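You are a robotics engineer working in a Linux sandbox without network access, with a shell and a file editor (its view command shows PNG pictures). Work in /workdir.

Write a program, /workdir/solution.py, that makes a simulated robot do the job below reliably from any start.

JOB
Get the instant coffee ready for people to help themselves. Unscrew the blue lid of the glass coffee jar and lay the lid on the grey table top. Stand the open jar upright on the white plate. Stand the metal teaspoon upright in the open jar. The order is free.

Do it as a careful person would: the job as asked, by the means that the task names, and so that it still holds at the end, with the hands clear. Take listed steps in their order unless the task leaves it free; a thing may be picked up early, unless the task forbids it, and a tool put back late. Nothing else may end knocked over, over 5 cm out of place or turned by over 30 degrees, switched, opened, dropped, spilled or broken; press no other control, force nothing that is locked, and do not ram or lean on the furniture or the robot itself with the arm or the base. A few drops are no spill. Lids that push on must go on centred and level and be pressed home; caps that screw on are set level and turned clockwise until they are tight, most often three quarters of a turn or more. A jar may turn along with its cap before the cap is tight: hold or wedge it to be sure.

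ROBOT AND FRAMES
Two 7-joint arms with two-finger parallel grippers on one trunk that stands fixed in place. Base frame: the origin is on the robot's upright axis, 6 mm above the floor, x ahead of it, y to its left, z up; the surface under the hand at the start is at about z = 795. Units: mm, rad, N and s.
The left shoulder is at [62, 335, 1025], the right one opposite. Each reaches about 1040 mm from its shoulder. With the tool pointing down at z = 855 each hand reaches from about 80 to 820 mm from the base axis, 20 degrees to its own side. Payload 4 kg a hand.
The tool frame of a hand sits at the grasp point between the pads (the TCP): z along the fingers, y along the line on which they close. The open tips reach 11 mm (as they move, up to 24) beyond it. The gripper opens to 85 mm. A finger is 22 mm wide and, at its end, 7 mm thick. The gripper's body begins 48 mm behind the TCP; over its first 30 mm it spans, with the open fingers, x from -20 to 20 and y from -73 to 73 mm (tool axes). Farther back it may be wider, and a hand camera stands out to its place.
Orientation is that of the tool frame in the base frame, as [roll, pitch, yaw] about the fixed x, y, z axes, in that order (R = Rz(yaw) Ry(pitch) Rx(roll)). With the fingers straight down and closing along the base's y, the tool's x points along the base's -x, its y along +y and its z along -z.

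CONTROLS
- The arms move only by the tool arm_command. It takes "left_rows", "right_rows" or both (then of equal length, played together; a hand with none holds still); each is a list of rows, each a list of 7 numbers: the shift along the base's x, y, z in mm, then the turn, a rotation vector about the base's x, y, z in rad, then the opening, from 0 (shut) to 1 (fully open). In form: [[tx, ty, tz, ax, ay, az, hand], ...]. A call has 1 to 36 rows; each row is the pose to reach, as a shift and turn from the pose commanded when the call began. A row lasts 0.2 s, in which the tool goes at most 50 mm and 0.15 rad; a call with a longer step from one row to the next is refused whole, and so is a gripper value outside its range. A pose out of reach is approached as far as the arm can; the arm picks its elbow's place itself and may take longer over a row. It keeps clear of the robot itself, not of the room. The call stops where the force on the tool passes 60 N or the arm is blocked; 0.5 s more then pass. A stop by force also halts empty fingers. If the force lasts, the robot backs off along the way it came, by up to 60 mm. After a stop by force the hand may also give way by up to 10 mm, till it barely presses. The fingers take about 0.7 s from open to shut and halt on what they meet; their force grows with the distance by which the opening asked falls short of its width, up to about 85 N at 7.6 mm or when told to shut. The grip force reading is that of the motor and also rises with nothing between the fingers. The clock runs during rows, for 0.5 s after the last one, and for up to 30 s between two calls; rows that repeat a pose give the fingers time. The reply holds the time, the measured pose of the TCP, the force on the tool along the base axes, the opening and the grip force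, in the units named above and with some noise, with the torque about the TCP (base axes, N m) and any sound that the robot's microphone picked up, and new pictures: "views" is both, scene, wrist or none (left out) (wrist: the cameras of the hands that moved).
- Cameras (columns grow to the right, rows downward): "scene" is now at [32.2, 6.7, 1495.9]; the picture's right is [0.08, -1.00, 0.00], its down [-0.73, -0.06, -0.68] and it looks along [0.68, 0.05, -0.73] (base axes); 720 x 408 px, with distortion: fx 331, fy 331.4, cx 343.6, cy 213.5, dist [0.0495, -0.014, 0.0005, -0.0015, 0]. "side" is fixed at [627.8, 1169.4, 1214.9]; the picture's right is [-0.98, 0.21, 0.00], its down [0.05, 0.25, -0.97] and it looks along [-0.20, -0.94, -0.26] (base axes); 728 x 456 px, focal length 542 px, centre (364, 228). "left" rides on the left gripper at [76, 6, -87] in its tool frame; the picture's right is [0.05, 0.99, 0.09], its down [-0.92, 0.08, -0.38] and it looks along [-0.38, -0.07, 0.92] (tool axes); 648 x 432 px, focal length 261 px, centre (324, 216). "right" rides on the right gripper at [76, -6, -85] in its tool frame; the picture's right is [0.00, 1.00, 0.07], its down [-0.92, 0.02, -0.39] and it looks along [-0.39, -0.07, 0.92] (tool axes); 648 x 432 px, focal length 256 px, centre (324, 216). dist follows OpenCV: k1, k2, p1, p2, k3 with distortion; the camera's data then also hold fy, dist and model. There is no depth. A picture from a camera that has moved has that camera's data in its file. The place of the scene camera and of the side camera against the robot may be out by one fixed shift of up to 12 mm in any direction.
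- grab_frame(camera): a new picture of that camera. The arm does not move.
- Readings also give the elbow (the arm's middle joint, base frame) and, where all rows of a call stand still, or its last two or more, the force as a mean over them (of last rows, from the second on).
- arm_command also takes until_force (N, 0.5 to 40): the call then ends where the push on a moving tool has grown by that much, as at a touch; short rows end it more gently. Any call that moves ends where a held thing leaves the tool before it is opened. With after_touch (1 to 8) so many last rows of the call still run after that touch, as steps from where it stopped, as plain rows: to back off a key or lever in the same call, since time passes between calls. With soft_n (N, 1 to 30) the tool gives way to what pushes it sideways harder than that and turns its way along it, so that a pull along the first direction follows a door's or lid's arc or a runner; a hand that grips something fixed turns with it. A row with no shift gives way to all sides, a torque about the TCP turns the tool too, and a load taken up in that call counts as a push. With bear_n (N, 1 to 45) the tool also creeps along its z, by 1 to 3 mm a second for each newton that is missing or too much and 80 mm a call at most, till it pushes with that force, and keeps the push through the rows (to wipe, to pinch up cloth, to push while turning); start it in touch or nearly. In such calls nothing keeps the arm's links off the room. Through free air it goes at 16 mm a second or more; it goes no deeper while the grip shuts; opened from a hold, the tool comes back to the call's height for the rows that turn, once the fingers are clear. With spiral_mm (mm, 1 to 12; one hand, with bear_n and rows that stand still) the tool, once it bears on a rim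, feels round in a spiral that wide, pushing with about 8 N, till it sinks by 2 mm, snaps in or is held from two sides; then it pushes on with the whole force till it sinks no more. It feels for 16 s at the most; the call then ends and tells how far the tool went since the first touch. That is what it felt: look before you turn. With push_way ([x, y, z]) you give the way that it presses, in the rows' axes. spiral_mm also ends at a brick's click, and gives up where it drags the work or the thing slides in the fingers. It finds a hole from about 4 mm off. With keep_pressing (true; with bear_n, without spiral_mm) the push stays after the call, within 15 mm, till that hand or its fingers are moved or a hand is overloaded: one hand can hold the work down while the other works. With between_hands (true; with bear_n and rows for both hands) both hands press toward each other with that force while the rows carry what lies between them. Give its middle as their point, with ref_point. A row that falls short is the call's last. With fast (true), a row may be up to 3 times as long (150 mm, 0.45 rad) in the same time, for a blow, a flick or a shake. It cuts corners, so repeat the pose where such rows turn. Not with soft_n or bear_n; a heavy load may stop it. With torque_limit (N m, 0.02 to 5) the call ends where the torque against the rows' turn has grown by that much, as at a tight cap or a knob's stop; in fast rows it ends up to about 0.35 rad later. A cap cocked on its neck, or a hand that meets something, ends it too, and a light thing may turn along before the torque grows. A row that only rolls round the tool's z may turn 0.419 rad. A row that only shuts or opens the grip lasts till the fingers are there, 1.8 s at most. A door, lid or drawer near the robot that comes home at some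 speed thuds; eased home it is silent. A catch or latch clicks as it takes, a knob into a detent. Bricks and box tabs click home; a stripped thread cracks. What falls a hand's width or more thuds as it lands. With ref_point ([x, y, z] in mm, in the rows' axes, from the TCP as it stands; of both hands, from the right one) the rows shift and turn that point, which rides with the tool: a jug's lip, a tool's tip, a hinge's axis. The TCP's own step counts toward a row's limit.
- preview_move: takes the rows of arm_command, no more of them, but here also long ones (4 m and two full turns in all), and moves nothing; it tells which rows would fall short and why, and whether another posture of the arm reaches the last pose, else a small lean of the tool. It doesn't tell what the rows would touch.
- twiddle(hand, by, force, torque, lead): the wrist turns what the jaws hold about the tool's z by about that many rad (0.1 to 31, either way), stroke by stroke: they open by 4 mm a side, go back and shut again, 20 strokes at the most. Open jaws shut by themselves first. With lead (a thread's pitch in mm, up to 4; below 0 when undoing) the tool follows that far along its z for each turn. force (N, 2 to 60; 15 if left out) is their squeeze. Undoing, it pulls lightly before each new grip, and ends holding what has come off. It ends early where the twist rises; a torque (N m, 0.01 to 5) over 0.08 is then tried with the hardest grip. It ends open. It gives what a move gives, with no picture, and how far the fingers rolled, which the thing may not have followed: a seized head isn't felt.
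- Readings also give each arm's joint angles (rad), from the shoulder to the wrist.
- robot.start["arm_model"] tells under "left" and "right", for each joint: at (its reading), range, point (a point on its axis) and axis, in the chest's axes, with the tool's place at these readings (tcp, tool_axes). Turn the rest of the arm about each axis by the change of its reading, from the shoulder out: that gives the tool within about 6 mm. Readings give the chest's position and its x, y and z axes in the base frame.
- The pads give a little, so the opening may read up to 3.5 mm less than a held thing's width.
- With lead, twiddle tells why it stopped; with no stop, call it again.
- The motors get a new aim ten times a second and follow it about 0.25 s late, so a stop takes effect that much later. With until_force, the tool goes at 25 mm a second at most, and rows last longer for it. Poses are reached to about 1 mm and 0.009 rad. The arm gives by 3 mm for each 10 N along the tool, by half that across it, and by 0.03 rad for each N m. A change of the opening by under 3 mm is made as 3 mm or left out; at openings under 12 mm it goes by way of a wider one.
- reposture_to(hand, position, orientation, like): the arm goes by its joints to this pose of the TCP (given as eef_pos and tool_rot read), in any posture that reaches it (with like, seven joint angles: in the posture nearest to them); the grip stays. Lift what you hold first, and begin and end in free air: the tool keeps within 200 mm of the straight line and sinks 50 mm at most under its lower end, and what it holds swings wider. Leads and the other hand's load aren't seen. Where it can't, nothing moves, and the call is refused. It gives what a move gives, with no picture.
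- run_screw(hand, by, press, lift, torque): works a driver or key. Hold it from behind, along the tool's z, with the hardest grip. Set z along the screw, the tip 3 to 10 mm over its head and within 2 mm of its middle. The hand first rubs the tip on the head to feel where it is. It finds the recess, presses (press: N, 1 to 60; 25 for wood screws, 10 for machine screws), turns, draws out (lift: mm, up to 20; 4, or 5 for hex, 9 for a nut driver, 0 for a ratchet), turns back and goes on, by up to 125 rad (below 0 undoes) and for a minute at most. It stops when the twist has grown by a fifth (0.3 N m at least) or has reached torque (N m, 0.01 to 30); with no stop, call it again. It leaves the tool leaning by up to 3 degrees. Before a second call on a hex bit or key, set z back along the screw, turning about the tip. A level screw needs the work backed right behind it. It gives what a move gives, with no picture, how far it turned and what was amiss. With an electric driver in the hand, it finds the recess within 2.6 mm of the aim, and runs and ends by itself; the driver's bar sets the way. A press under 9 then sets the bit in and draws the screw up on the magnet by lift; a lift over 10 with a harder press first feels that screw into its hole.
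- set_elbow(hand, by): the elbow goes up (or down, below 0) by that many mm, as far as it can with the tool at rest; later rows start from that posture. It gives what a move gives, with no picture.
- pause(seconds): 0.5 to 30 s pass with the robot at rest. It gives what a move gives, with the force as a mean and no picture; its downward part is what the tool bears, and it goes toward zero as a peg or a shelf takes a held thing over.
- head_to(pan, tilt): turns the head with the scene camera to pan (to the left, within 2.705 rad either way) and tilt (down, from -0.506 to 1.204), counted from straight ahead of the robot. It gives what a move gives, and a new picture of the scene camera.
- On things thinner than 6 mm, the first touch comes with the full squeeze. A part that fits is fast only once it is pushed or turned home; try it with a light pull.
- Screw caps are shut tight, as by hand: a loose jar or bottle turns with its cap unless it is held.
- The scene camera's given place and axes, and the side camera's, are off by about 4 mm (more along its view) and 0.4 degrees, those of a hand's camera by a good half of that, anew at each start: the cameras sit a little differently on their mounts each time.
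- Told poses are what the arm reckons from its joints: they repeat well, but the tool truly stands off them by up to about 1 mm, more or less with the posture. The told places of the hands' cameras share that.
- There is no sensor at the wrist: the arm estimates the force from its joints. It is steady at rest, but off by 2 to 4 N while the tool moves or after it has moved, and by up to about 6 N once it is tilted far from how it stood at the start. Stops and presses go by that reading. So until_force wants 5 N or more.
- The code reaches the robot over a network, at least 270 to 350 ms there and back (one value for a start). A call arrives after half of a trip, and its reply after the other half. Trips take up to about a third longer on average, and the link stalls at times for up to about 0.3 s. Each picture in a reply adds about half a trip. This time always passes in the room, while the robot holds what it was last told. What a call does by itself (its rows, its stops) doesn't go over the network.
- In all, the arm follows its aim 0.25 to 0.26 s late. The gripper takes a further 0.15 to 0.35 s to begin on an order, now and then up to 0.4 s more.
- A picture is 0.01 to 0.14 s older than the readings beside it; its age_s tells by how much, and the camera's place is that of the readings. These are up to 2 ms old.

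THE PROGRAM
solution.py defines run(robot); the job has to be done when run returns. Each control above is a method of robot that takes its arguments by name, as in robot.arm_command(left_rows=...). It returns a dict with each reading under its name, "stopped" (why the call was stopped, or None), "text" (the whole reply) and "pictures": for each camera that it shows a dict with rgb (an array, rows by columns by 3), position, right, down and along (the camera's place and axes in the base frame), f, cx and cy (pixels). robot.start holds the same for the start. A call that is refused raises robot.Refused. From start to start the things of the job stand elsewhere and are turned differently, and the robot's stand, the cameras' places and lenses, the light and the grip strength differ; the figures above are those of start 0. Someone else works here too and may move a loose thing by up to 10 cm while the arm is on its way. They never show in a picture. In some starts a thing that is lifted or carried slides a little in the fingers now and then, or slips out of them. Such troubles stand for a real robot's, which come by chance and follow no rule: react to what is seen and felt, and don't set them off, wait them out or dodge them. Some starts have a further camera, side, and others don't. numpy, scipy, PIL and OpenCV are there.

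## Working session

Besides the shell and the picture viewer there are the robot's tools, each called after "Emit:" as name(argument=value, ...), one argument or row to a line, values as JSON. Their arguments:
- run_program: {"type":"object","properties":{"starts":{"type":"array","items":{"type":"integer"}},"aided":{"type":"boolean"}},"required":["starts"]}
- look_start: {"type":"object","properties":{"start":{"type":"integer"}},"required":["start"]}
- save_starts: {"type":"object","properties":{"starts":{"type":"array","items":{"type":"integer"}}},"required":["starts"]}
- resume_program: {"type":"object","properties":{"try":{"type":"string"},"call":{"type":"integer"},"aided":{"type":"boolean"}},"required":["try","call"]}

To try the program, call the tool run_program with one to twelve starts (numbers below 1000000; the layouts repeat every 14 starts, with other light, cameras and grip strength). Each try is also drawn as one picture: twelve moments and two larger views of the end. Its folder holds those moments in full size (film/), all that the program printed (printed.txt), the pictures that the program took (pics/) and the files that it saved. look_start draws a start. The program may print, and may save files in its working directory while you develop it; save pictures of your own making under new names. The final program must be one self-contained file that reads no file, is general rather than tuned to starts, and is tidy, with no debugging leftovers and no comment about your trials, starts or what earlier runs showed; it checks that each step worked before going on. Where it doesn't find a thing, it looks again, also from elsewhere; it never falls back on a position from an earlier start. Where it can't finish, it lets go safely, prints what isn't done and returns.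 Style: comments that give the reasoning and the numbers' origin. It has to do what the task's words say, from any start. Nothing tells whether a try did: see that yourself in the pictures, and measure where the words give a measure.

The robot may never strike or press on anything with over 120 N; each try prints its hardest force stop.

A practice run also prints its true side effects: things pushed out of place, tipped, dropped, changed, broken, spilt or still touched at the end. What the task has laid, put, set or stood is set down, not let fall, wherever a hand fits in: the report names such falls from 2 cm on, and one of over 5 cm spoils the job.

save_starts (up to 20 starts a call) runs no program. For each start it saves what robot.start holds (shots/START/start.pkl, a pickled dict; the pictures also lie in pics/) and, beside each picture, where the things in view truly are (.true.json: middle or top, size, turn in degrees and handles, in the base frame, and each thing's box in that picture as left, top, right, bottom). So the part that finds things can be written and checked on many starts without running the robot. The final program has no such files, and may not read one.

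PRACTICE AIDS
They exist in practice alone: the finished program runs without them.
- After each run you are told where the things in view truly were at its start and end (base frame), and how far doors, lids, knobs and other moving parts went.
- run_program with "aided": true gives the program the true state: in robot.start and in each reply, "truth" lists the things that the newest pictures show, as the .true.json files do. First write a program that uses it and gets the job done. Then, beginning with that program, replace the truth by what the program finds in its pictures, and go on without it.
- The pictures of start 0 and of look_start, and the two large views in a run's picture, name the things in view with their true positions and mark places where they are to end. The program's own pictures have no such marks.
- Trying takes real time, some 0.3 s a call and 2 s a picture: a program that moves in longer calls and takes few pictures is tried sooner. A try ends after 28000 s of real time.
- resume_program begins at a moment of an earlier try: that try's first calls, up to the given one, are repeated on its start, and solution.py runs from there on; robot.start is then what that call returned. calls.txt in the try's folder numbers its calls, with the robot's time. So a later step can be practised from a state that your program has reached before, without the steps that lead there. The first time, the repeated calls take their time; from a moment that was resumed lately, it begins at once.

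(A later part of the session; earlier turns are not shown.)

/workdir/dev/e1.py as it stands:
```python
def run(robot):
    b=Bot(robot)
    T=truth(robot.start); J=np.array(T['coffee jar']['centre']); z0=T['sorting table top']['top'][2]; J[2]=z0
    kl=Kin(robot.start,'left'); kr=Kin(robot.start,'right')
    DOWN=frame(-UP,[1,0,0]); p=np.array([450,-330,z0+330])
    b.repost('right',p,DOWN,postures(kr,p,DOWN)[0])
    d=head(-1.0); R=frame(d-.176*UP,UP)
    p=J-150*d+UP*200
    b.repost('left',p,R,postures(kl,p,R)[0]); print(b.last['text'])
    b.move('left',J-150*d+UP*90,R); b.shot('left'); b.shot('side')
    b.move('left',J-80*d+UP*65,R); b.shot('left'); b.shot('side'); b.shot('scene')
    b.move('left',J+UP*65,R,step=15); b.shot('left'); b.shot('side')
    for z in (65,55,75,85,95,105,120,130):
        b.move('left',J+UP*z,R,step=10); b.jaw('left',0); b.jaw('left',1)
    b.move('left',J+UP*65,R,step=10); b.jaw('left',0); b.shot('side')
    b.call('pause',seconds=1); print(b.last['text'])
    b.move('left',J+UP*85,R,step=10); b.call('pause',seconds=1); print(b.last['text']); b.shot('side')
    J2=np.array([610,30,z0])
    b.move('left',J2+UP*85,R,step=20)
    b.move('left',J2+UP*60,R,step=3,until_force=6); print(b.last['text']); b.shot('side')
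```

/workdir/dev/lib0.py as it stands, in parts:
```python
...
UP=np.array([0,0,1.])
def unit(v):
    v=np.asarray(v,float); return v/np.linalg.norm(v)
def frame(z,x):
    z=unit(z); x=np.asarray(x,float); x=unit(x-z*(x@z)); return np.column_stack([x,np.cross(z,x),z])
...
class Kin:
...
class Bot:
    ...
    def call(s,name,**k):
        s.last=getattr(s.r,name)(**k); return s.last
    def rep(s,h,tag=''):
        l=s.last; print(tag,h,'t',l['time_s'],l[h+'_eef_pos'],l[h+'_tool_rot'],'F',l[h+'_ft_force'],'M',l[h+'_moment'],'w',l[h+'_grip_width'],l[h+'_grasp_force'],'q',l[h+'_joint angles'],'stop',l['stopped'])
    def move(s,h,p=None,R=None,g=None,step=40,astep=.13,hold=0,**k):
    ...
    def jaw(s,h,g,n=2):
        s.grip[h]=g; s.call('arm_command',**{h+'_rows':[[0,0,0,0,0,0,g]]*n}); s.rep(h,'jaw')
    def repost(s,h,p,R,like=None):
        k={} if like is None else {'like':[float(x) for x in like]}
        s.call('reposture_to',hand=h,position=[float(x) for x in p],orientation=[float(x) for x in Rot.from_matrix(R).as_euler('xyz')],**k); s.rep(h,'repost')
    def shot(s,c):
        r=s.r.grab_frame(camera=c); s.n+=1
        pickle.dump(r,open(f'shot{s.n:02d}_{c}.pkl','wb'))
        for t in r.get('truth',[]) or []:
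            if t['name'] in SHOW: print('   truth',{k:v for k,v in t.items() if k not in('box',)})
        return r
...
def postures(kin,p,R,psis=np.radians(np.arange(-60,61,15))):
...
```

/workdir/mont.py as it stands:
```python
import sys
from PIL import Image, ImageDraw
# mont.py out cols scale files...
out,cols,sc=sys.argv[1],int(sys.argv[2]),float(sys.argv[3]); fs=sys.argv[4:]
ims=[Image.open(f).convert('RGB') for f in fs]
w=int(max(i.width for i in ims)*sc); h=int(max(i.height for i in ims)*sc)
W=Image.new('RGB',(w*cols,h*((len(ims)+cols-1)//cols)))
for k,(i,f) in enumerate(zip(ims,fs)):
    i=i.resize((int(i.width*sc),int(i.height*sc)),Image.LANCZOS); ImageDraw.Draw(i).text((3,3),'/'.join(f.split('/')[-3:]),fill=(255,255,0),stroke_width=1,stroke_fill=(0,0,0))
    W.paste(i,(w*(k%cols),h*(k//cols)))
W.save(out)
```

```bash
cd /workdir/runs/009_start0; grep -E "^(move|jaw|repost| right| left)|truth" printed.txt | uniq | cut -c1-200; cd /workdir; python3 mont.py pics/a.png 3 0.8 $(ls runs/009_start0/pics/*.png | grep -v 000_ | tail -16 | head -15)
```

```text
jaw left t 134.7 [609.9, 29.1, 865.5] [-3.094, -1.395, -1.049] F [-1.3, -0.9, -1.5] M [-0.24, -0.59, 0.38] w 85.1 0.1 q [-0.005, 1.065, -0.162, 2.014, 0.923, -1.241, 0.04] stop None
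move err 0.7 left t 136.2 [560.6, 105.1, 865.5] [-3.091, -1.395, -1.049] F [-1.2, -2.1, -0.6] M [-0.2, -0.6, 0.4] w 85.1 0.1 q [-0.169, 1.059, -0.096, 2.176, 1.094, -1.36, 0.131] stop None
move err 0.9 left t 138.1 [560.6, 104.8, 1066.4] [-3.093, -1.393, -1.049] F [0.0, -1.3, -1.4] M [-0.38, -0.54, 0.27] w 85.1 0.0 q [-0.195, 0.478, -0.133, 2.182, 1.227, -1.136, -0.429] stop None
move err 0.6 right t 141.4 [661.0, -68.7, 995.0] [3.14, 0.0, -1.541] F [0.0, -0.1, -0.7] M [0.0, 0.0, -0.08] w 26.1 0.1 q [0.492, 0.956, 0.367, 0.51, -0.302, 1.702, -1.855] stop None
move err 0.7 right t 143.3 [661.5, -68.9, 833.8] [3.136, 0.0, -1.529] F [0.3, -0.6, -1.8] M [0.11, 0.06, -0.05] w 26.1 0.1 q [0.532, 1.031, 0.344, 0.883, -0.309, 1.272, -1.785] stop None
move err 13.8 right t 146.3 [661.6, -69.1, 818.3] [-3.14, 0.0, -1.531] F [-0.6, 0.7, 0.5] M [-0.09, 0.04, 0.12] w 26.1 0.3 q [0.536, 1.042, 0.342, 0.913, -0.312, 1.225, -1.782] stop stopped in row 11 
move err 0.4 right t 147.3 [661.5, -68.7, 820.5] [-3.138, 0.0, -1.539] F [-0.1, -0.3, -0.4] M [0.09, 0.03, -0.02] w 26.1 0.0 q [0.538, 1.04, 0.344, 0.913, -0.312, 1.229, -1.791] stop None
jaw right t 149.1 [661.6, -68.8, 820.4] [-3.138, 0.0, -1.539] F [-0.1, -0.3, -0.4] M [0.09, 0.03, -0.01] w 6.9 83.1 q [0.538, 1.04, 0.344, 0.913, -0.312, 1.229, -1.791] stop None
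   truth {'name': 'teaspoon', 'centre': [662.0, -61.0, 802.0], 'size': [140.0, 29.0, 14.0], 'yaw': 92.0, 'tilt': 0, 'foot_top_z': [794.0, 809.0], 'handles': [[662.0, -80.0, 801.0]]}
move err 1.1 right t 150.8 [660.6, -69.9, 894.5] [3.14, 0.002, -1.54] F [1.0, -0.2, -0.6] M [0.13, 0.21, 0.03] w 6.9 83.2 q [0.527, 0.974, 0.354, 0.806, -0.297, 1.4, -1.81] stop None
   truth {'name': 'teaspoon', 'centre': [661.0, -62.0, 876.0], 'size': [140.0, 29.0, 14.0], 'yaw': 92.0, 'tilt': 1, 'foot_top_z': [869.0, 884.0], 'handles': [[661.0, -81.0, 876.0]]}
move err 0.7 right t 152.8 [661.8, -168.7, 994.9] [3.142, 0.004, -1.54] F [0.2, 0.1, -0.1] M [-0.04, 0.06, 0.02] w 6.9 83.4 q [0.386, 0.829, 0.363, 0.778, -0.269, 1.567, -1.672] stop None
repost right t 163.8 [531.1, -91.3, 995.0] [3.129, -1.565, 0.909] F [1.1, 3.5, -1.1] M [0.38, 0.11, -0.73] w 6.9 83.1 q [-0.051, 0.831, -0.045, 2.414, 0.916, -1.6, 0.101] stop None
   truth {'name': 'teaspoon', 'centre': [543.0, -77.0, 987.0], 'size': [140.0, 29.0, 14.0], 'yaw': -164.0, 'tilt': 90, 'foot_top_z': [917.0, 1057.0], 'handles': [[543.0, -76.0, 1006.0]]}
repost left t 173.3 [540.5, 119.7, 1114.3] [-3.137, 0.0, -0.672] F [1.1, 0.0, -1.1] M [0.08, 0.21, 0.01] w 85.1 0.1 q [0.401, 0.529, -0.024, 0.93, 0.017, 1.682, 0.251] stop None
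move err 1.7 right t 174.8 [509.3, -12.1, 963.5] [0.199, -1.566, -2.44] F [0.7, 2.8, 0.0] M [0.23, 0.3, -0.64] w 6.9 83.0 q [0.157, 0.972, -0.161, 2.423, 0.653, -1.693, 0.255] stop None
move err 0.3 left t 176.9 [519.8, -0.2, 1074.6] [3.136, -0.002, -0.672] F [-1.4, 1.5, -0.6] M [-0.24, -0.25, 0.02] w 42.2 0.1 q [0.599, 0.644, -0.044, 0.857, 0.021, 1.641, 0.038] stop None
   truth {'name': 'teaspoon', 'centre': [522.0, 3.0, 956.0], 'size': [140.0, 29.0, 14.0], 'yaw': 76.0, 'tilt': 90, 'foot_top_z': [886.0, 1026.0], 'handles': [[522.0, 3.0, 975.0]]}
   truth {'name': 'teaspoon', 'centre': [522.0, 3.0, 956.0], 'size': [140.0, 29.0, 14.0], 'yaw': 75.0, 'tilt': 90, 'foot_top_z': [886.0, 1026.0], 'handles': [[522.0, 3.0, 975.0]]}
jaw left t 180.0 [519.7, -0.1, 1074.6] [3.136, -0.002, -0.672] F [-1.4, 1.7, -0.6] M [-0.26, -0.25, 0.02] w 0.0 68.2 q [0.599, 0.642, -0.044, 0.857, 0.021, 1.641, 0.04] stop None
move err 18.4 left t 184.9 [519.8, -0.5, 1042.9] [-3.14, 0.004, -0.672] F [-1.1, -0.7, 0.9] M [0.15, -0.17, 0.06] w 0.0 68.1 q [0.602, 0.648, -0.044, 0.951, 0.028, 1.546, 0.035] stop stopped in row 20
   truth {'name': 'teaspoon', 'centre': [522.0, 2.0, 955.0], 'size': [140.0, 29.0, 14.0], 'yaw': 142.0, 'tilt': 90, 'foot_top_z': [885.0, 1024.0], 'handles': [[522.0, 3.0, 974.0]]}
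   truth {'name': 'teaspoon', 'centre': [522.0, 2.0, 954.0], 'size': [140.0, 29.0, 14.0], 'yaw': 149.0, 'tilt': 90, 'foot_top_z': [885.0, 1024.0], 'handles': [[522.0, 3.0, 974.0]]}
move err 1.0 left t 186.8 [519.5, 0.1, 1047.1] [3.141, 0.004, -0.672] F [-1.4, -0.3, -1.0] M [0.07, -0.2, -0.01] w 0.0 67.4 q [0.6, 0.644, -0.045, 0.942, 0.028, 1.559, 0.035] stop None
jaw left t 188.6 [519.5, -0.1, 1046.8] [3.141, 0.004, -0.672] F [-1.0, -0.2, -0.9] M [0.07, -0.16, 0.03] w 34.0 0.7 q [0.6, 0.646, -0.045, 0.942, 0.028, 1.559, 0.035] stop None
move err 0.4 left t 190.0 [519.8, -0.2, 1024.6] [3.141, 0.005, -0.672] F [-0.9, -0.1, -0.6] M [0.09, -0.16, 0.11] w 34.0 0.0 q [0.599, 0.651, -0.047, 1.004, 0.03, 1.492, 0.033] stop None
   truth {'name': 'teaspoon', 'centre': [522.0, 2.0, 954.0], 'size': [140.0, 29.0, 14.0], 'yaw': 165.0, 'tilt': 90, 'foot_top_z': [885.0, 1024.0], 'handles': [[522.0, 2.0, 974.0]]}
jaw left t 192.9 [523.5, 4.1, 1025.1] [-3.126, 0.004, -0.663] F [3.8, 3.2, -1.4] M [0.48, -0.35, 0.09] w 2.6 79.5 q [0.6, 0.649, -0.038, 1.005, 0.038, 1.491, 0.028] stop None
   truth {'name': 'teaspoon', 'centre': [520.0, 0.0, 954.0], 'size': [140.0, 29.0, 14.0], 'yaw': 134.0, 'tilt': 90, 'foot_top_z': [885.0, 1024.0], 'handles': [[520.0, 1.0, 974.0]]}
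 right t 192.9 [508.6, -14.4, 962.0] [2.318, -1.571, 1.723] F [-4.1, -1.4, 0.0] M [0.32, 0.2, -0.81] w 6.9 83.0 q [0.154, 0.972, -0.157, 2.429, 0.656, -1.695, 0.257] stop None
jaw right t 195.6 [508.4, -14.8, 962.1] [0.625, -1.571, -2.866] F [0.2, 2.4, 1.2] M [0.14, 0.36, -0.69] w 42.9 0.1 q [0.152, 0.97, -0.157, 2.431, 0.656, -1.691, 0.257] stop None
 left t 195.6 [519.7, -0.2, 1024.8] [3.141, 0.003, -0.672] F [-0.5, -0.7, -0.8] M [0.19, -0.09, 0.09] w 2.6 78.8 q [0.599, 0.649, -0.047, 1.005, 0.03, 1.492, 0.033] stop None
move err 4.0 right t 201.4 [476.6, -56.4, 964.4] [0.885, -1.571, -3.121] F [0.5, 2.8, -0.6] M [0.35, 0.22, -0.71] w 42.9 0.1 q [-0.707, 1.883, -1.44, 2.527, 0.147, -0.922, 1.798] stop None
   truth {'name': 'teaspoon', 'centre': [516.0, -5.0, 954.0], 'size': [140.0, 29.0, 14.0], 'yaw': -142.0, 'tilt': 89, 'foot_top_z': [885.0, 1024.0], 'handles': [[516.0, -4.0, 974.0]]}
move err 1.7 right t 203.9 [509.0, -211.9, 964.5] [0.761, -1.571, -3.004] F [0.0, 2.4, 0.0] M [0.29, 0.27, -0.75] w 42.9 0.1 q [-1.285, 1.768, -1.417, 2.351, 0.072, -0.18, 1.749] stop None
   truth {'name': 'teaspoon', 'centre': [516.0, -5.0, 954.0], 'size': [140.0, 29.0, 14.0], 'yaw': -142.0, 'tilt': 89, 'foot_top_z': [885.0, 1024.0], 'handles': [[516.0, -4.0, 974.0]]}
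move err 0.7 left t 205.8 [520.2, 0.1, 1125.2] [3.141, 0.003, -0.672] F [-0.2, -1.1, -0.7] M [0.13, -0.05, 0.03] w 2.6 78.5 q [0.606, 0.677, -0.042, 0.63, 0.028, 1.838, 0.04] stop None
   truth {'name': 'teaspoon', 'centre': [516.0, -5.0, 1053.0], 'size': [140.0, 29.0, 14.0], 'yaw': 176.0, 'tilt': 88, 'foot_top_z': [982.0, 1123.0], 'handles': [[517.0, -5.0, 1072.0]]}
move err 21.1 left t 207.7 [589.7, 22.6, 1119.1] [-3.138, -0.002, -0.668] F [0.0, 0.6, -1.9] M [-0.03, 0.05, 0.02] w 2.6 78.5 q [0.524, 0.922, -0.024, 0.154, 0.026, 2.065, 0.143] stop None
   truth {'name': 'teaspoon', 'centre': [586.0, 17.0, 1047.0], 'size': [140.0, 29.0, 14.0], 'yaw': 177.0, 'tilt': 89, 'foot_top_z': [977.0, 1118.0], 'handles': [[587.0, 17.0, 1067.0]]}
```

View /workdir/pics/a.png

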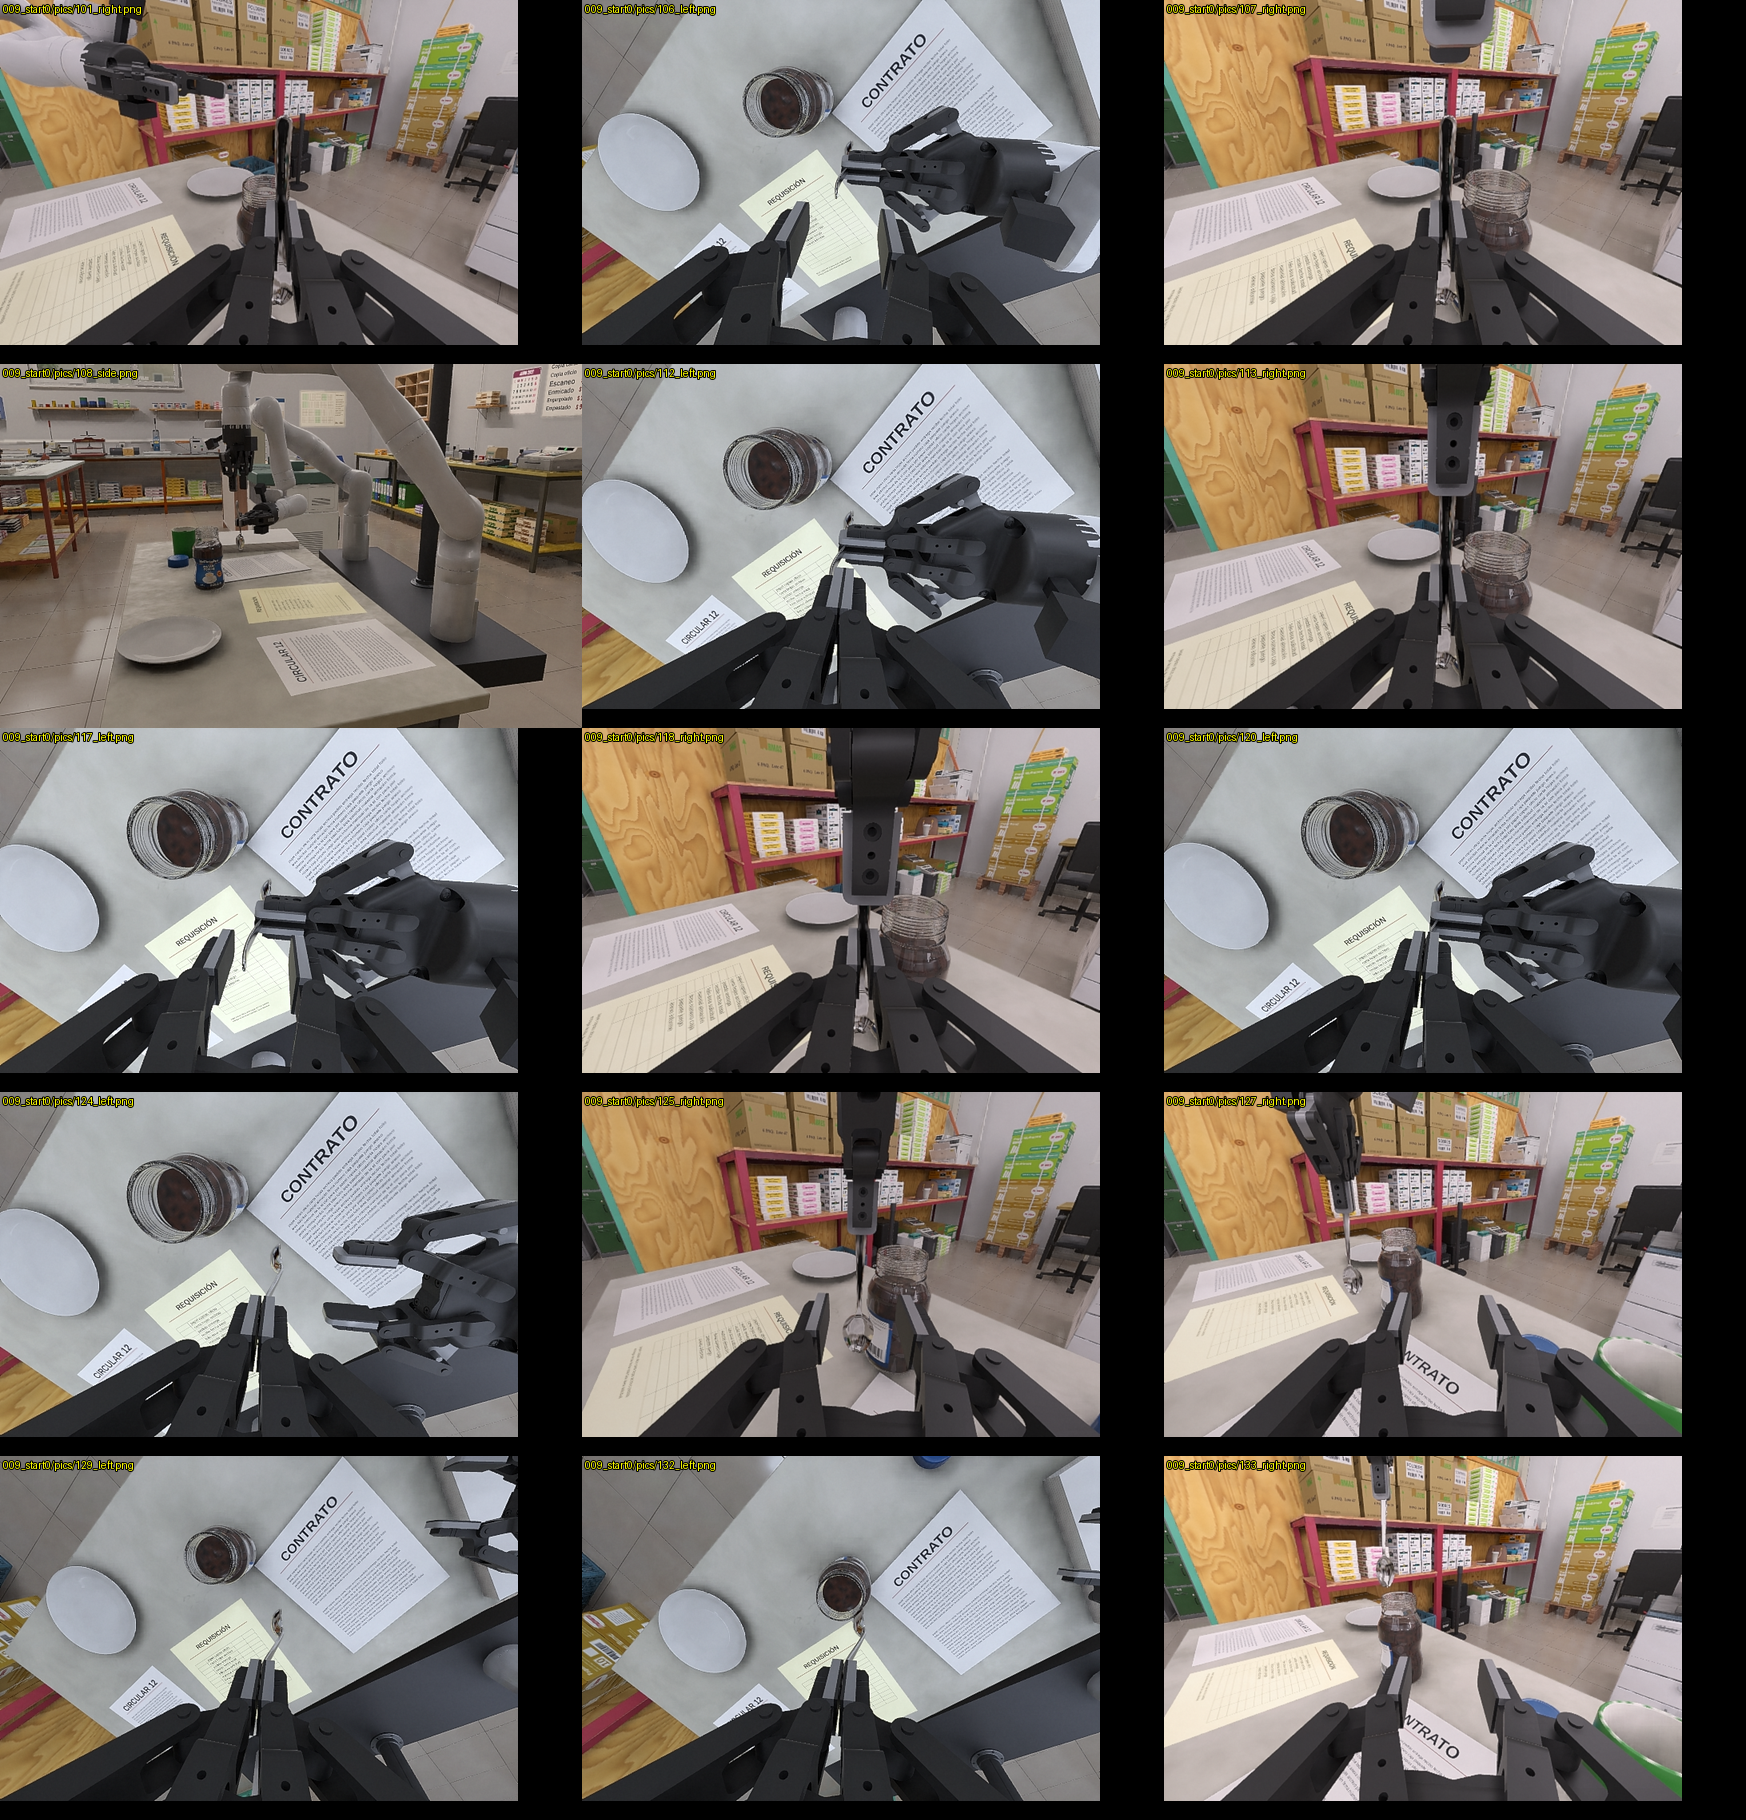

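```bash
cd /workdir/dev; tail -5 ../runs/009_start0/calls.txt; cat > e7.py <<'E'
SHOW=('teaspoon','coffee jar')
def run(robot):
    b=Bot(robot); kl=Kin(robot.start,'left'); kr=Kin(robot.start,'right')
    b.call('set_elbow',hand='right',by=300); b.rep('right')
    z0=794.5; J=np.array([610.,29,z0]); r=unit((J-[60,330,0])*[1,1,0])
    def pose(t,depth):
        z=-UP*np.cos(t)+r*np.sin(t); R=frame(z,r); M=J+UP*163
        return M+z*(depth-142)-R[:,1]*6*(1-depth/150),R
    b.move('left',*pose(.25,-15)); b.shot('left'); b.shot('right')
    b.move('left',*pose(.2,60),step=4,until_force=5); b.shot('left'); b.shot('right')
    b.move('left',*pose(.1,130),step=4,until_force=5); b.shot('left'); b.shot('right')
    b.move('left',*pose(.1,160),step=2,until_force=5); b.shot('left'); b.shot('right')
    b.jaw('left',.12); b.shot('left')
    b.jaw('left',.2); b.shot('left')
    b.jaw('left',.3); b.shot('left')
    b.jaw('left',.4); b.shot('left')
    b.jaw('left',.15)
    b.move('left',*pose(.1,60),step=10); b.shot('left'); b.shot('right')
    b.jaw('left',1); b.move('left',J+UP*240-76*r,frame(-UP,r)); b.shot('left')
E
cat lib0.py e7.py > ../solution.py
```

```text
102 206.0 s grab_frame
103 207.7 s arm_command
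104 207.9 s grab_frame
105 208.4 s grab_frame
106 208.8 s grab_frame
```

Emit:
resume_program(
  try="009_start0",
  call=103,
  aided=true,
)

```text
start 0: the program ran to its end; ended at 258 s after 28 calls; force stops 0; side effects: none; picture: runs/010_start0/film.png
truly, at the start (base frame, mm): coffee jar middle [738.0, 64.0, 876.0], turned -178.0 degrees; sorting table top top [524.0, 60.0, 795.0], turned -85.0 degrees; side plate middle [694.0, 361.0, 804.0], turned 163.0 degrees; teaspoon middle [661.0, -61.0, 802.0], turned 92.0 degrees; original contract middle [461.0, -126.0, 796.0], turned -76.0 degrees; requisition form middle [394.0, 180.0, 795.0], its own corners [[253.0, 287.0, 795.0], [255.0, 71.0, 795.0], [534.0, 74.0, 795.0], [532.0, 290.0, 795.0]], 100% lying open; lid middle [738.0, 64.0, 948.0], turned -178.0 degrees
truly, at the end (base frame, mm): coffee jar middle [610.0, 29.0, 876.0], turned -179.0 degrees; sorting table top top [524.0, 60.0, 795.0], turned -85.0 degrees; side plate middle [694.0, 361.0, 804.0], turned 163.0 degrees; teaspoon middle [614.0, 21.0, 870.0], turned -77.0 degrees; original contract middle [461.0, -126.0, 796.0], turned -76.0 degrees; mug middle [681.0, -306.0, 842.0], turned -92.0 degrees; lid middle [702.0, -192.0, 807.0], turned 63.0 degrees; blank paper block middle [422.0, -409.0, 809.0], turned -89.0 degrees; requisition form middle [394.0, 180.0, 795.0], its own corners [[253.0, 287.0, 795.0], [255.0, 71.0, 795.0], [534.0, 74.0, 795.0], [532.0, 290.0, 795.0]], 100% lying open
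size': [80.0, 80.0, 163.0], 'yaw': -179.0, 'tilt': 0, 'foot_top_z': [794.0, 958.0]}
   truth {'name': 'teaspoon', 'centre': [614.0, 20.0, 871.0], 'size': [140.0, 29.0, 14.0], 'yaw': -76.0, 'tilt': 84, 'foot_top_z': [799.0, 942.0], 'handles': [[614.0, 23.0, 890.0]]}
jaw left t 248.2 [611.4, 27.6, 943.7] [-3.14, -0.091, -0.503] F [0.8, -0.4, 2.8] M [-0.02, -0.05, 0.05] w 20.1 0.1 q [0.494, 0.778, -0.014, 1.026, 0.01, 1.248, -0.003] stop None
   truth {'name': 'coffee jar', 'centre': [610.0, 29.0, 876.0], 'size': [80.0, 80.0, 163.0], 'yaw': -179.0, 'tilt': 0, 'foot_top_z': [794.0, 958.0]}
   truth {'name': 'teaspoon', 'centre': [614.0, 20.0, 871.0], 'size': [140.0, 29.0, 14.0], 'yaw': -75.0, 'tilt': 84, 'foot_top_z': [799.0, 942.0], 'handles': [[614.0, 23.0, 890.0]]}
jaw left t 250.2 [611.5, 27.8, 943.1] [-3.14, -0.089, -0.503] F [0.4, -0.7, 0.0] M [0.08, -0.09, -0.02] w 12.9 0.0 q [0.494, 0.778, -0.012, 1.026, 0.01, 1.248, -0.003] stop None
move err 3.2 left t 253.0 [603.9, 36.2, 1036.0] [3.14, -0.103, -0.503] F [-0.6, 0.3, -1.5] M [-0.03, -0.19, 0.0] w 12.9 0.1 q [0.485, 0.703, -0.017, 0.873, 0.009, 1.463, 0.005] stop None
   truth {'name': 'coffee jar', 'centre': [610.0, 29.0, 876.0], 'size': [80.0, 80.0, 163.0], 'yaw': -179.0, 'tilt': 0, 'foot_top_z': [794.0, 957.0]}
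   truth {'name': 'teaspoon', 'centre': [614.0, 20.0, 871.0], 'size': [140.0, 29.0, 14.0], 'yaw': -74.0, 'tilt': 84, 'foot_top_z': [800.0, 942.0], 'handles': [[614.0, 23.0, 890.0]]}
   truth {'name': 'coffee jar', 'centre': [610.0, 29.0, 876.0], 'size': [80.0, 80.0, 163.0], 'yaw': -179.0, 'tilt': 0, 'foot_top_z': [794.0, 957.0]}
   truth {'name': 'teaspoon', 'centre': [614.0, 20.0, 871.0], 'size': [140.0, 29.0, 14.0], 'yaw': -74.0, 'tilt': 84, 'foot_top_z': [800.0, 942.0], 'handles': [[614.0, 23.0, 890.0]]}
jaw left t 255.9 [604.3, 36.0, 1036.1] [3.14, -0.101, -0.503] F [-0.7, 0.0, -1.5] M [-0.03, -0.18, 0.02] w 84.8 0.0 q [0.485, 0.705, -0.016, 0.869, 0.009, 1.464, 0.005] stop None
move err 0.6 left t 257.1 [543.0, 65.7, 1034.9] [3.14, -0.01, -0.501] F [-0.3, 0.3, 1.6] M [-0.04, -0.17, -0.04] w 84.8 0.1 q [0.485, 0.592, -0.024, 1.073, 0.012, 1.466, -0.005] stop None
   truth {'name': 'coffee jar', 'centre': [610.0, 29.0, 876.0], 'size': [80.0, 80.0, 163.0], 'yaw': -179.0, 'tilt': 0, 'foot_top_z': [794.0, 957.0]}
   truth {'name': 'teaspoon', 'centre': [614.0, 21.0, 870.0], 'size': [140.0, 29.0, 14.0], 'yaw': -77.0, 'tilt': 83, 'foot_top_z': [799.0, 942.0], 'handles': [[614.0, 24.0, 889.0]]}
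```

```bash
cd /workdir/runs/010_start0; grep -E "^(move|jaw|repost| right| left)|truth" printed.txt | uniq | sed "s/'size[^]]*\]//" | cut -c1-200; cd /workdir; python3 mont.py pics/a.png 3 0.8 $(ls runs/010_start0/pics/*.png | grep -v 000_ | tail -15 | sed -n '1,3p;7,8p;12,15p')
```

```text
 right t 213.5 [509.3, -211.8, 964.5] [-0.335, -1.571, -1.908] F [0.7, 3.4, -0.2] M [0.3, 0.16, -0.7] w 42.9 0.0 q [-0.822, 1.033, -0.49, 2.363, 1.363, -1.194, 0.262] stop None
move err 0.7 left t 215.2 [579.0, 52.9, 1110.0] [-3.14, -0.251, -0.503] F [0.6, -0.6, -0.5] M [0.09, -0.07, 0.05] w 2.6 78.9 q [0.478, 0.489, -0.016, 1.038, 0.005, 1.363, 0.01] stop None
   truth {'name': 'coffee jar', 'centre': [610.0, 29.0, 876.0], , 'yaw': -179.0, 'tilt': 0, 'foot_top_z': [794.0, 957.0]}
   truth {'name': 'teaspoon', 'centre': [591.0, 39.0, 1041.0], , 'yaw': -34.0, 'tilt': 89, 'foot_top_z': [970.0, 1112.0], 'handles': [[587.0, 42.0, 1060.0]]}
   truth {'name': 'coffee jar', 'centre': [610.0, 29.0, 876.0], , 'yaw': -179.0, 'tilt': 0, 'foot_top_z': [794.0, 957.0]}
   truth {'name': 'teaspoon', 'centre': [591.0, 39.0, 1041.0], , 'yaw': -34.0, 'tilt': 89, 'foot_top_z': [970.0, 1112.0], 'handles': [[587.0, 42.0, 1060.0]]}
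move err 0.8 left t 220.7 [597.3, 40.3, 1037.1] [-3.14, -0.202, -0.504] F [-0.8, 0.8, 0.2] M [-0.12, -0.13, 0.03] w 2.6 78.7 q [0.483, 0.595, -0.016, 1.082, 0.009, 1.262, 0.005] stop None
   truth {'name': 'coffee jar', 'centre': [610.0, 29.0, 876.0], , 'yaw': -179.0, 'tilt': 0, 'foot_top_z': [794.0, 957.0]}
   truth {'name': 'teaspoon', 'centre': [607.0, 28.0, 968.0], , 'yaw': -34.0, 'tilt': 89, 'foot_top_z': [897.0, 1039.0], 'handles': [[604.0, 30.0, 987.0]]}
   truth {'name': 'coffee jar', 'centre': [610.0, 29.0, 876.0], , 'yaw': -179.0, 'tilt': 0, 'foot_top_z': [794.0, 957.0]}
   truth {'name': 'teaspoon', 'centre': [607.0, 28.0, 968.0], , 'yaw': -34.0, 'tilt': 90, 'foot_top_z': [897.0, 1039.0], 'handles': [[604.0, 30.0, 987.0]]}
move err 0.1 left t 226.0 [609.3, 30.2, 969.4] [3.14, -0.103, -0.494] F [-1.8, -1.3, 0.2] M [0.19, -0.31, 0.01] w 2.6 78.7 q [0.49, 0.745, -0.012, 1.009, 0.007, 1.286, -0.009] stop None
   truth {'name': 'coffee jar', 'centre': [610.0, 29.0, 876.0], , 'yaw': -179.0, 'tilt': 0, 'foot_top_z': [794.0, 957.0]}
   truth {'name': 'teaspoon', 'centre': [613.0, 21.0, 899.0], , 'yaw': -40.0, 'tilt': 89, 'foot_top_z': [828.0, 970.0], 'handles': [[611.0, 22.0, 919.0]]}
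   truth {'name': 'coffee jar', 'centre': [610.0, 29.0, 876.0], , 'yaw': -179.0, 'tilt': 0, 'foot_top_z': [794.0, 957.0]}
   truth {'name': 'teaspoon', 'centre': [613.0, 21.0, 899.0], , 'yaw': -40.0, 'tilt': 89, 'foot_top_z': [828.0, 970.0], 'handles': [[611.0, 22.0, 919.0]]}
move err 0.9 left t 230.7 [610.9, 27.3, 940.1] [3.133, -0.096, -0.501] F [-0.8, -0.8, 1.3] M [0.11, -0.14, 0.09] w 2.6 78.5 q [0.489, 0.775, -0.017, 1.044, 0.005, 1.227, 0.0] stop None
   truth {'name': 'coffee jar', 'centre': [610.0, 29.0, 876.0], , 'yaw': -179.0, 'tilt': 0, 'foot_top_z': [794.0, 957.0]}
   truth {'name': 'teaspoon', 'centre': [614.0, 18.0, 870.0], , 'yaw': -45.0, 'tilt': 89, 'foot_top_z': [799.0, 941.0], 'handles': [[612.0, 19.0, 889.0]]}
   truth {'name': 'coffee jar', 'centre': [610.0, 29.0, 876.0], , 'yaw': -179.0, 'tilt': 0, 'foot_top_z': [794.0, 957.0]}
   truth {'name': 'teaspoon', 'centre': [614.0, 18.0, 870.0], , 'yaw': -45.0, 'tilt': 89, 'foot_top_z': [799.0, 941.0], 'handles': [[612.0, 19.0, 889.0]]}
jaw left t 233.0 [611.2, 27.7, 941.2] [-3.142, -0.091, -0.503] F [-1.1, -0.4, 2.3] M [0.09, -0.24, 0.06] w 9.9 0.0 q [0.492, 0.778, -0.014, 1.033, 0.01, 1.239, -0.003] stop None
   truth {'name': 'coffee jar', 'centre': [610.0, 29.0, 876.0], , 'yaw': -179.0, 'tilt': 0, 'foot_top_z': [794.0, 958.0]}
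   truth {'name': 'teaspoon', 'centre': [614.0, 19.0, 871.0], , 'yaw': -68.0, 'tilt': 85, 'foot_top_z': [800.0, 942.0], 'handles': [[613.0, 21.0, 890.0]]}
jaw left t 234.8 [611.5, 27.5, 942.9] [-3.142, -0.092, -0.503] F [-0.4, -0.4, 4.2] M [0.09, -0.13, 0.05] w 16.8 0.0 q [0.494, 0.777, -0.014, 1.031, 0.01, 1.241, -0.003] stop None
   truth {'name': 'coffee jar', 'centre': [610.0, 29.0, 876.0], , 'yaw': -179.0, 'tilt': 0, 'foot_top_z': [794.0, 958.0]}
   truth {'name': 'teaspoon', 'centre': [614.0, 19.0, 871.0], , 'yaw': -72.0, 'tilt': 85, 'foot_top_z': [800.0, 942.0], 'handles': [[613.0, 22.0, 890.0]]}
jaw left t 241.7 [611.4, 27.6, 943.7] [-3.14, -0.091, -0.503] F [0.7, -0.3, 2.3] M [-0.11, -0.07, 0.06] w 20.1 0.1 q [0.494, 0.778, -0.014, 1.026, 0.01, 1.248, -0.003] stop None
   truth {'name': 'coffee jar', 'centre': [610.0, 29.0, 876.0], , 'yaw': -179.0, 'tilt': 0, 'foot_top_z': [794.0, 958.0]}
   truth {'name': 'teaspoon', 'centre': [614.0, 20.0, 871.0], , 'yaw': -76.0, 'tilt': 84, 'foot_top_z': [799.0, 942.0], 'handles': [[614.0, 23.0, 890.0]]}
jaw left t 248.2 [611.4, 27.6, 943.7] [-3.14, -0.091, -0.503] F [0.8, -0.4, 2.8] M [-0.02, -0.05, 0.05] w 20.1 0.1 q [0.494, 0.778, -0.014, 1.026, 0.01, 1.248, -0.003] stop None
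   truth {'name': 'coffee jar', 'centre': [610.0, 29.0, 876.0], , 'yaw': -179.0, 'tilt': 0, 'foot_top_z': [794.0, 958.0]}
   truth {'name': 'teaspoon', 'centre': [614.0, 20.0, 871.0], , 'yaw': -75.0, 'tilt': 84, 'foot_top_z': [799.0, 942.0], 'handles': [[614.0, 23.0, 890.0]]}
jaw left t 250.2 [611.5, 27.8, 943.1] [-3.14, -0.089, -0.503] F [0.4, -0.7, 0.0] M [0.08, -0.09, -0.02] w 12.9 0.0 q [0.494, 0.778, -0.012, 1.026, 0.01, 1.248, -0.003] stop None
move err 3.2 left t 253.0 [603.9, 36.2, 1036.0] [3.14, -0.103, -0.503] F [-0.6, 0.3, -1.5] M [-0.03, -0.19, 0.0] w 12.9 0.1 q [0.485, 0.703, -0.017, 0.873, 0.009, 1.463, 0.005] stop None
   truth {'name': 'coffee jar', 'centre': [610.0, 29.0, 876.0], , 'yaw': -179.0, 'tilt': 0, 'foot_top_z': [794.0, 957.0]}
   truth {'name': 'teaspoon', 'centre': [614.0, 20.0, 871.0], , 'yaw': -74.0, 'tilt': 84, 'foot_top_z': [800.0, 942.0], 'handles': [[614.0, 23.0, 890.0]]}
   truth {'name': 'coffee jar', 'centre': [610.0, 29.0, 876.0], , 'yaw': -179.0, 'tilt': 0, 'foot_top_z': [794.0, 957.0]}
   truth {'name': 'teaspoon', 'centre': [614.0, 20.0, 871.0], , 'yaw': -74.0, 'tilt': 84, 'foot_top_z': [800.0, 942.0], 'handles': [[614.0, 23.0, 890.0]]}
jaw left t 255.9 [604.3, 36.0, 1036.1] [3.14, -0.101, -0.503] F [-0.7, 0.0, -1.5] M [-0.03, -0.18, 0.02] w 84.8 0.0 q [0.485, 0.705, -0.016, 0.869, 0.009, 1.464, 0.005] stop None
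move err 0.6 left t 257.1 [543.0, 65.7, 1034.9] [3.14, -0.01, -0.501] F [-0.3, 0.3, 1.6] M [-0.04, -0.17, -0.04] w 84.8 0.1 q [0.485, 0.592, -0.024, 1.073, 0.012, 1.466, -0.005] stop None
   truth {'name': 'coffee jar', 'centre': [610.0, 29.0, 876.0], , 'yaw': -179.0, 'tilt': 0, 'foot_top_z': [794.0, 957.0]}
   truth {'name': 'teaspoon', 'centre': [614.0, 21.0, 870.0], , 'yaw': -77.0, 'tilt': 83, 'foot_top_z': [799.0, 942.0], 'handles': [[614.0, 24.0, 889.0]]}
```

View /workdir/pics/a.png

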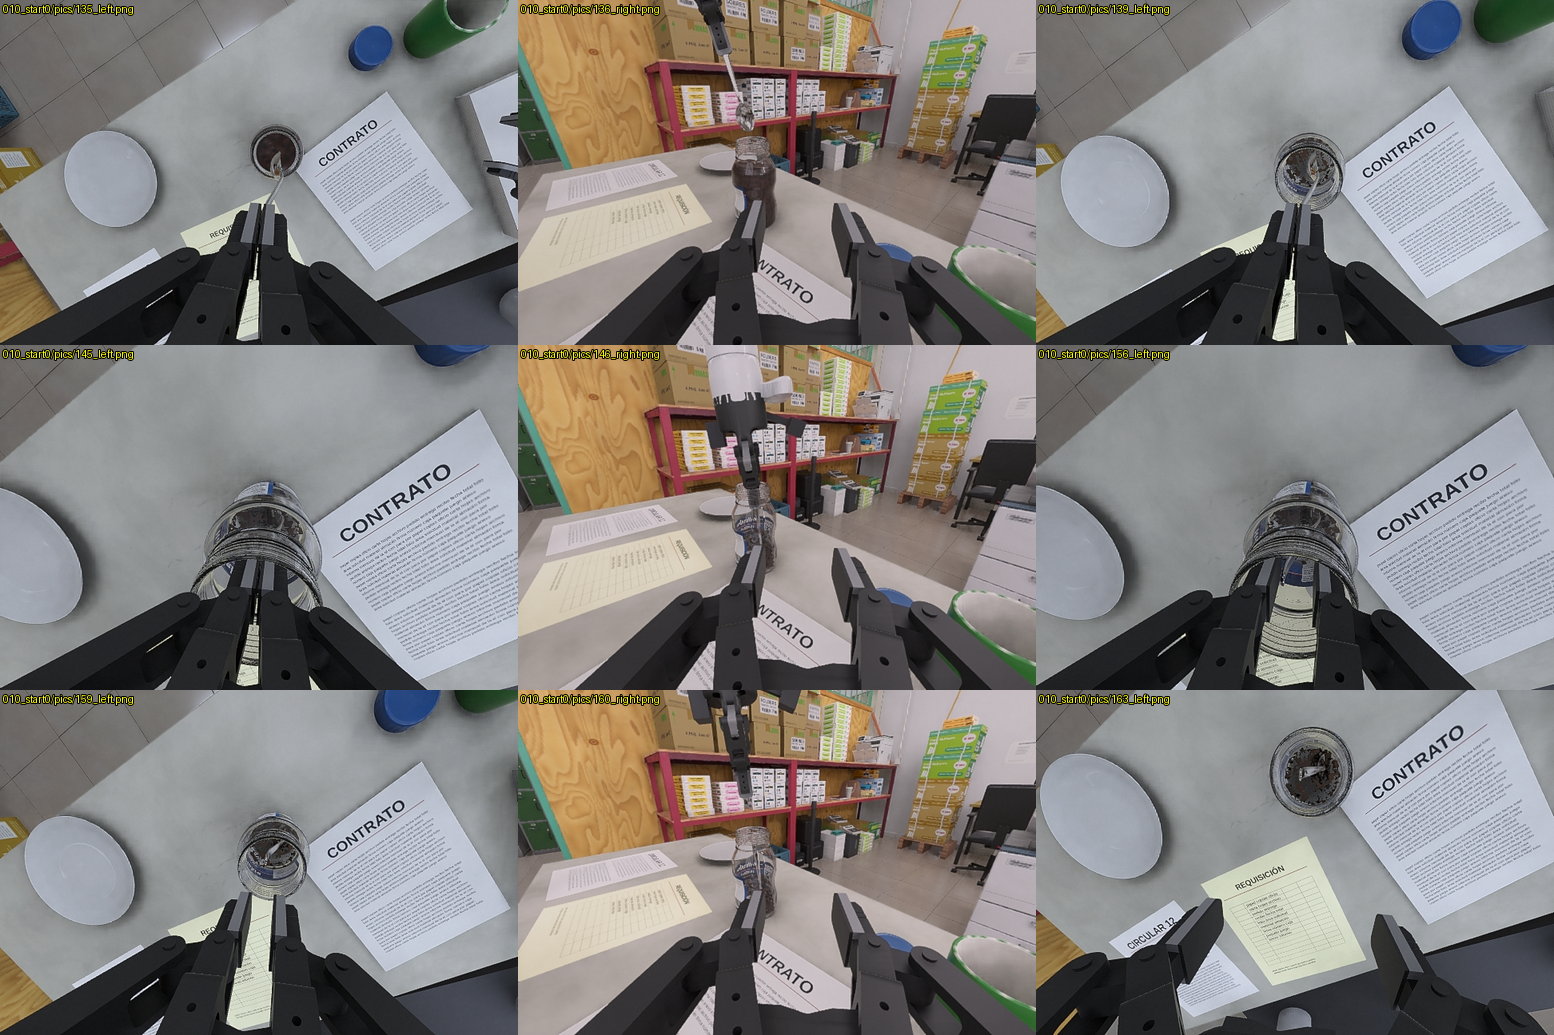

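```bash
cd /workdir; python3 -c "
from PIL import Image
import glob
W=Image.new('RGB',(1500,1000))
W.paste(Image.open('runs/010_start0/pics/163_left.png').crop((280,40,400,160)).resize((500,500),Image.LANCZOS),(0,0))
W.paste(Image.open('runs/010_start0/pics/160_right.png').crop((220,160,360,300)).resize((500,500),Image.LANCZOS),(500,0))
W.paste(Image.open('runs/009_start0/pics/117_left.png').crop((150,30,320,200)).resize((500,500),Image.LANCZOS),(1000,0))
f=sorted(glob.glob('runs/008_start0/pics/*left.png'))
W.paste(Image.open(f[-2]).resize((750,500)),(0,500));W.paste(Image.open(f[-1]).resize((750,500)),(750,500))
W.save('pics/a.png')"
```

```text
(no output)
```

View /workdir/pics/a.png

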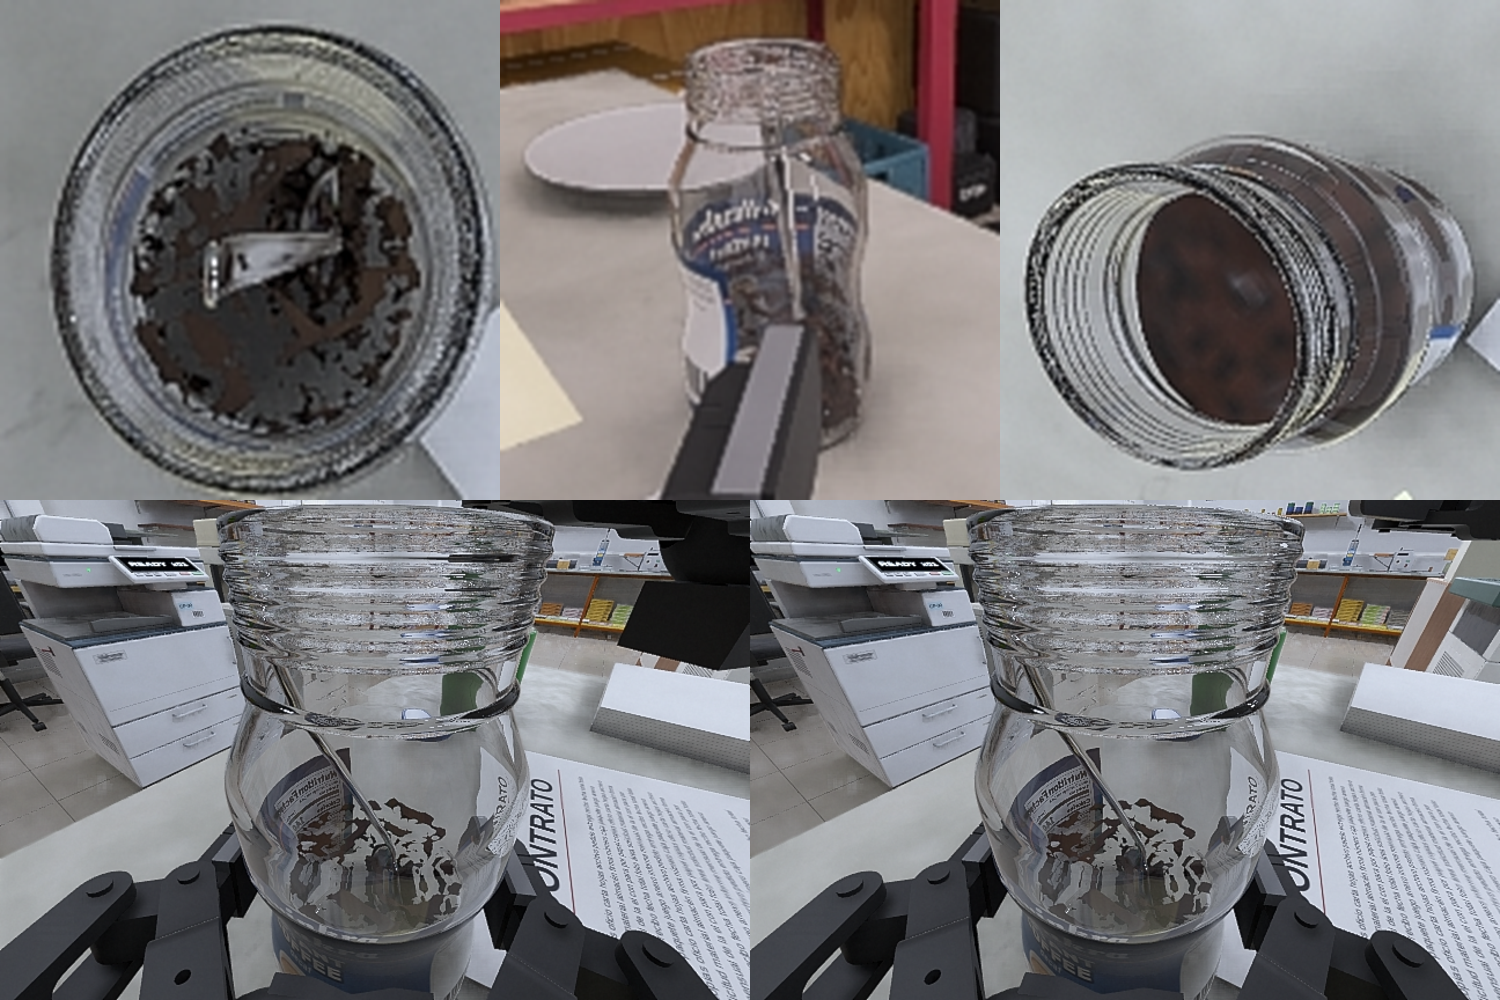

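```bash
cd /workdir/dev; cat > e8.py <<'E'
SHOW=()
def run(robot):
    b=Bot(robot); K={h:Kin(robot.start,h) for h in('left','right')}
    def view(x,y,z,t): 
        t=np.radians(t); return np.array([x,y,z],float),frame([np.sin(t),0,-np.cos(t)],[1,0,0])
    for h,s in(('left',1),('right',-1)):
        p,R=view(400,s*340,1200,12); b.repost(h,p,R,postures(K[h],p,R)[0])
    b.shot('left'); b.shot('right')
    for h,s in(('left',1),('right',-1)): b.move(h,*view(520,s*140,1200,16))
    b.shot('left'); b.shot('right')
    for h,s in(('left',1),('right',-1)): b.move(h,*view(640,s*340,1180,25))
    b.shot('left'); b.shot('right')
    r=robot.head_to(pan=0,tilt=.95); pickle.dump(r,open('shot07_scene.pkl','wb'))
E
cat lib0.py e8.py > ../solution.py
```

```text
(no output)
```

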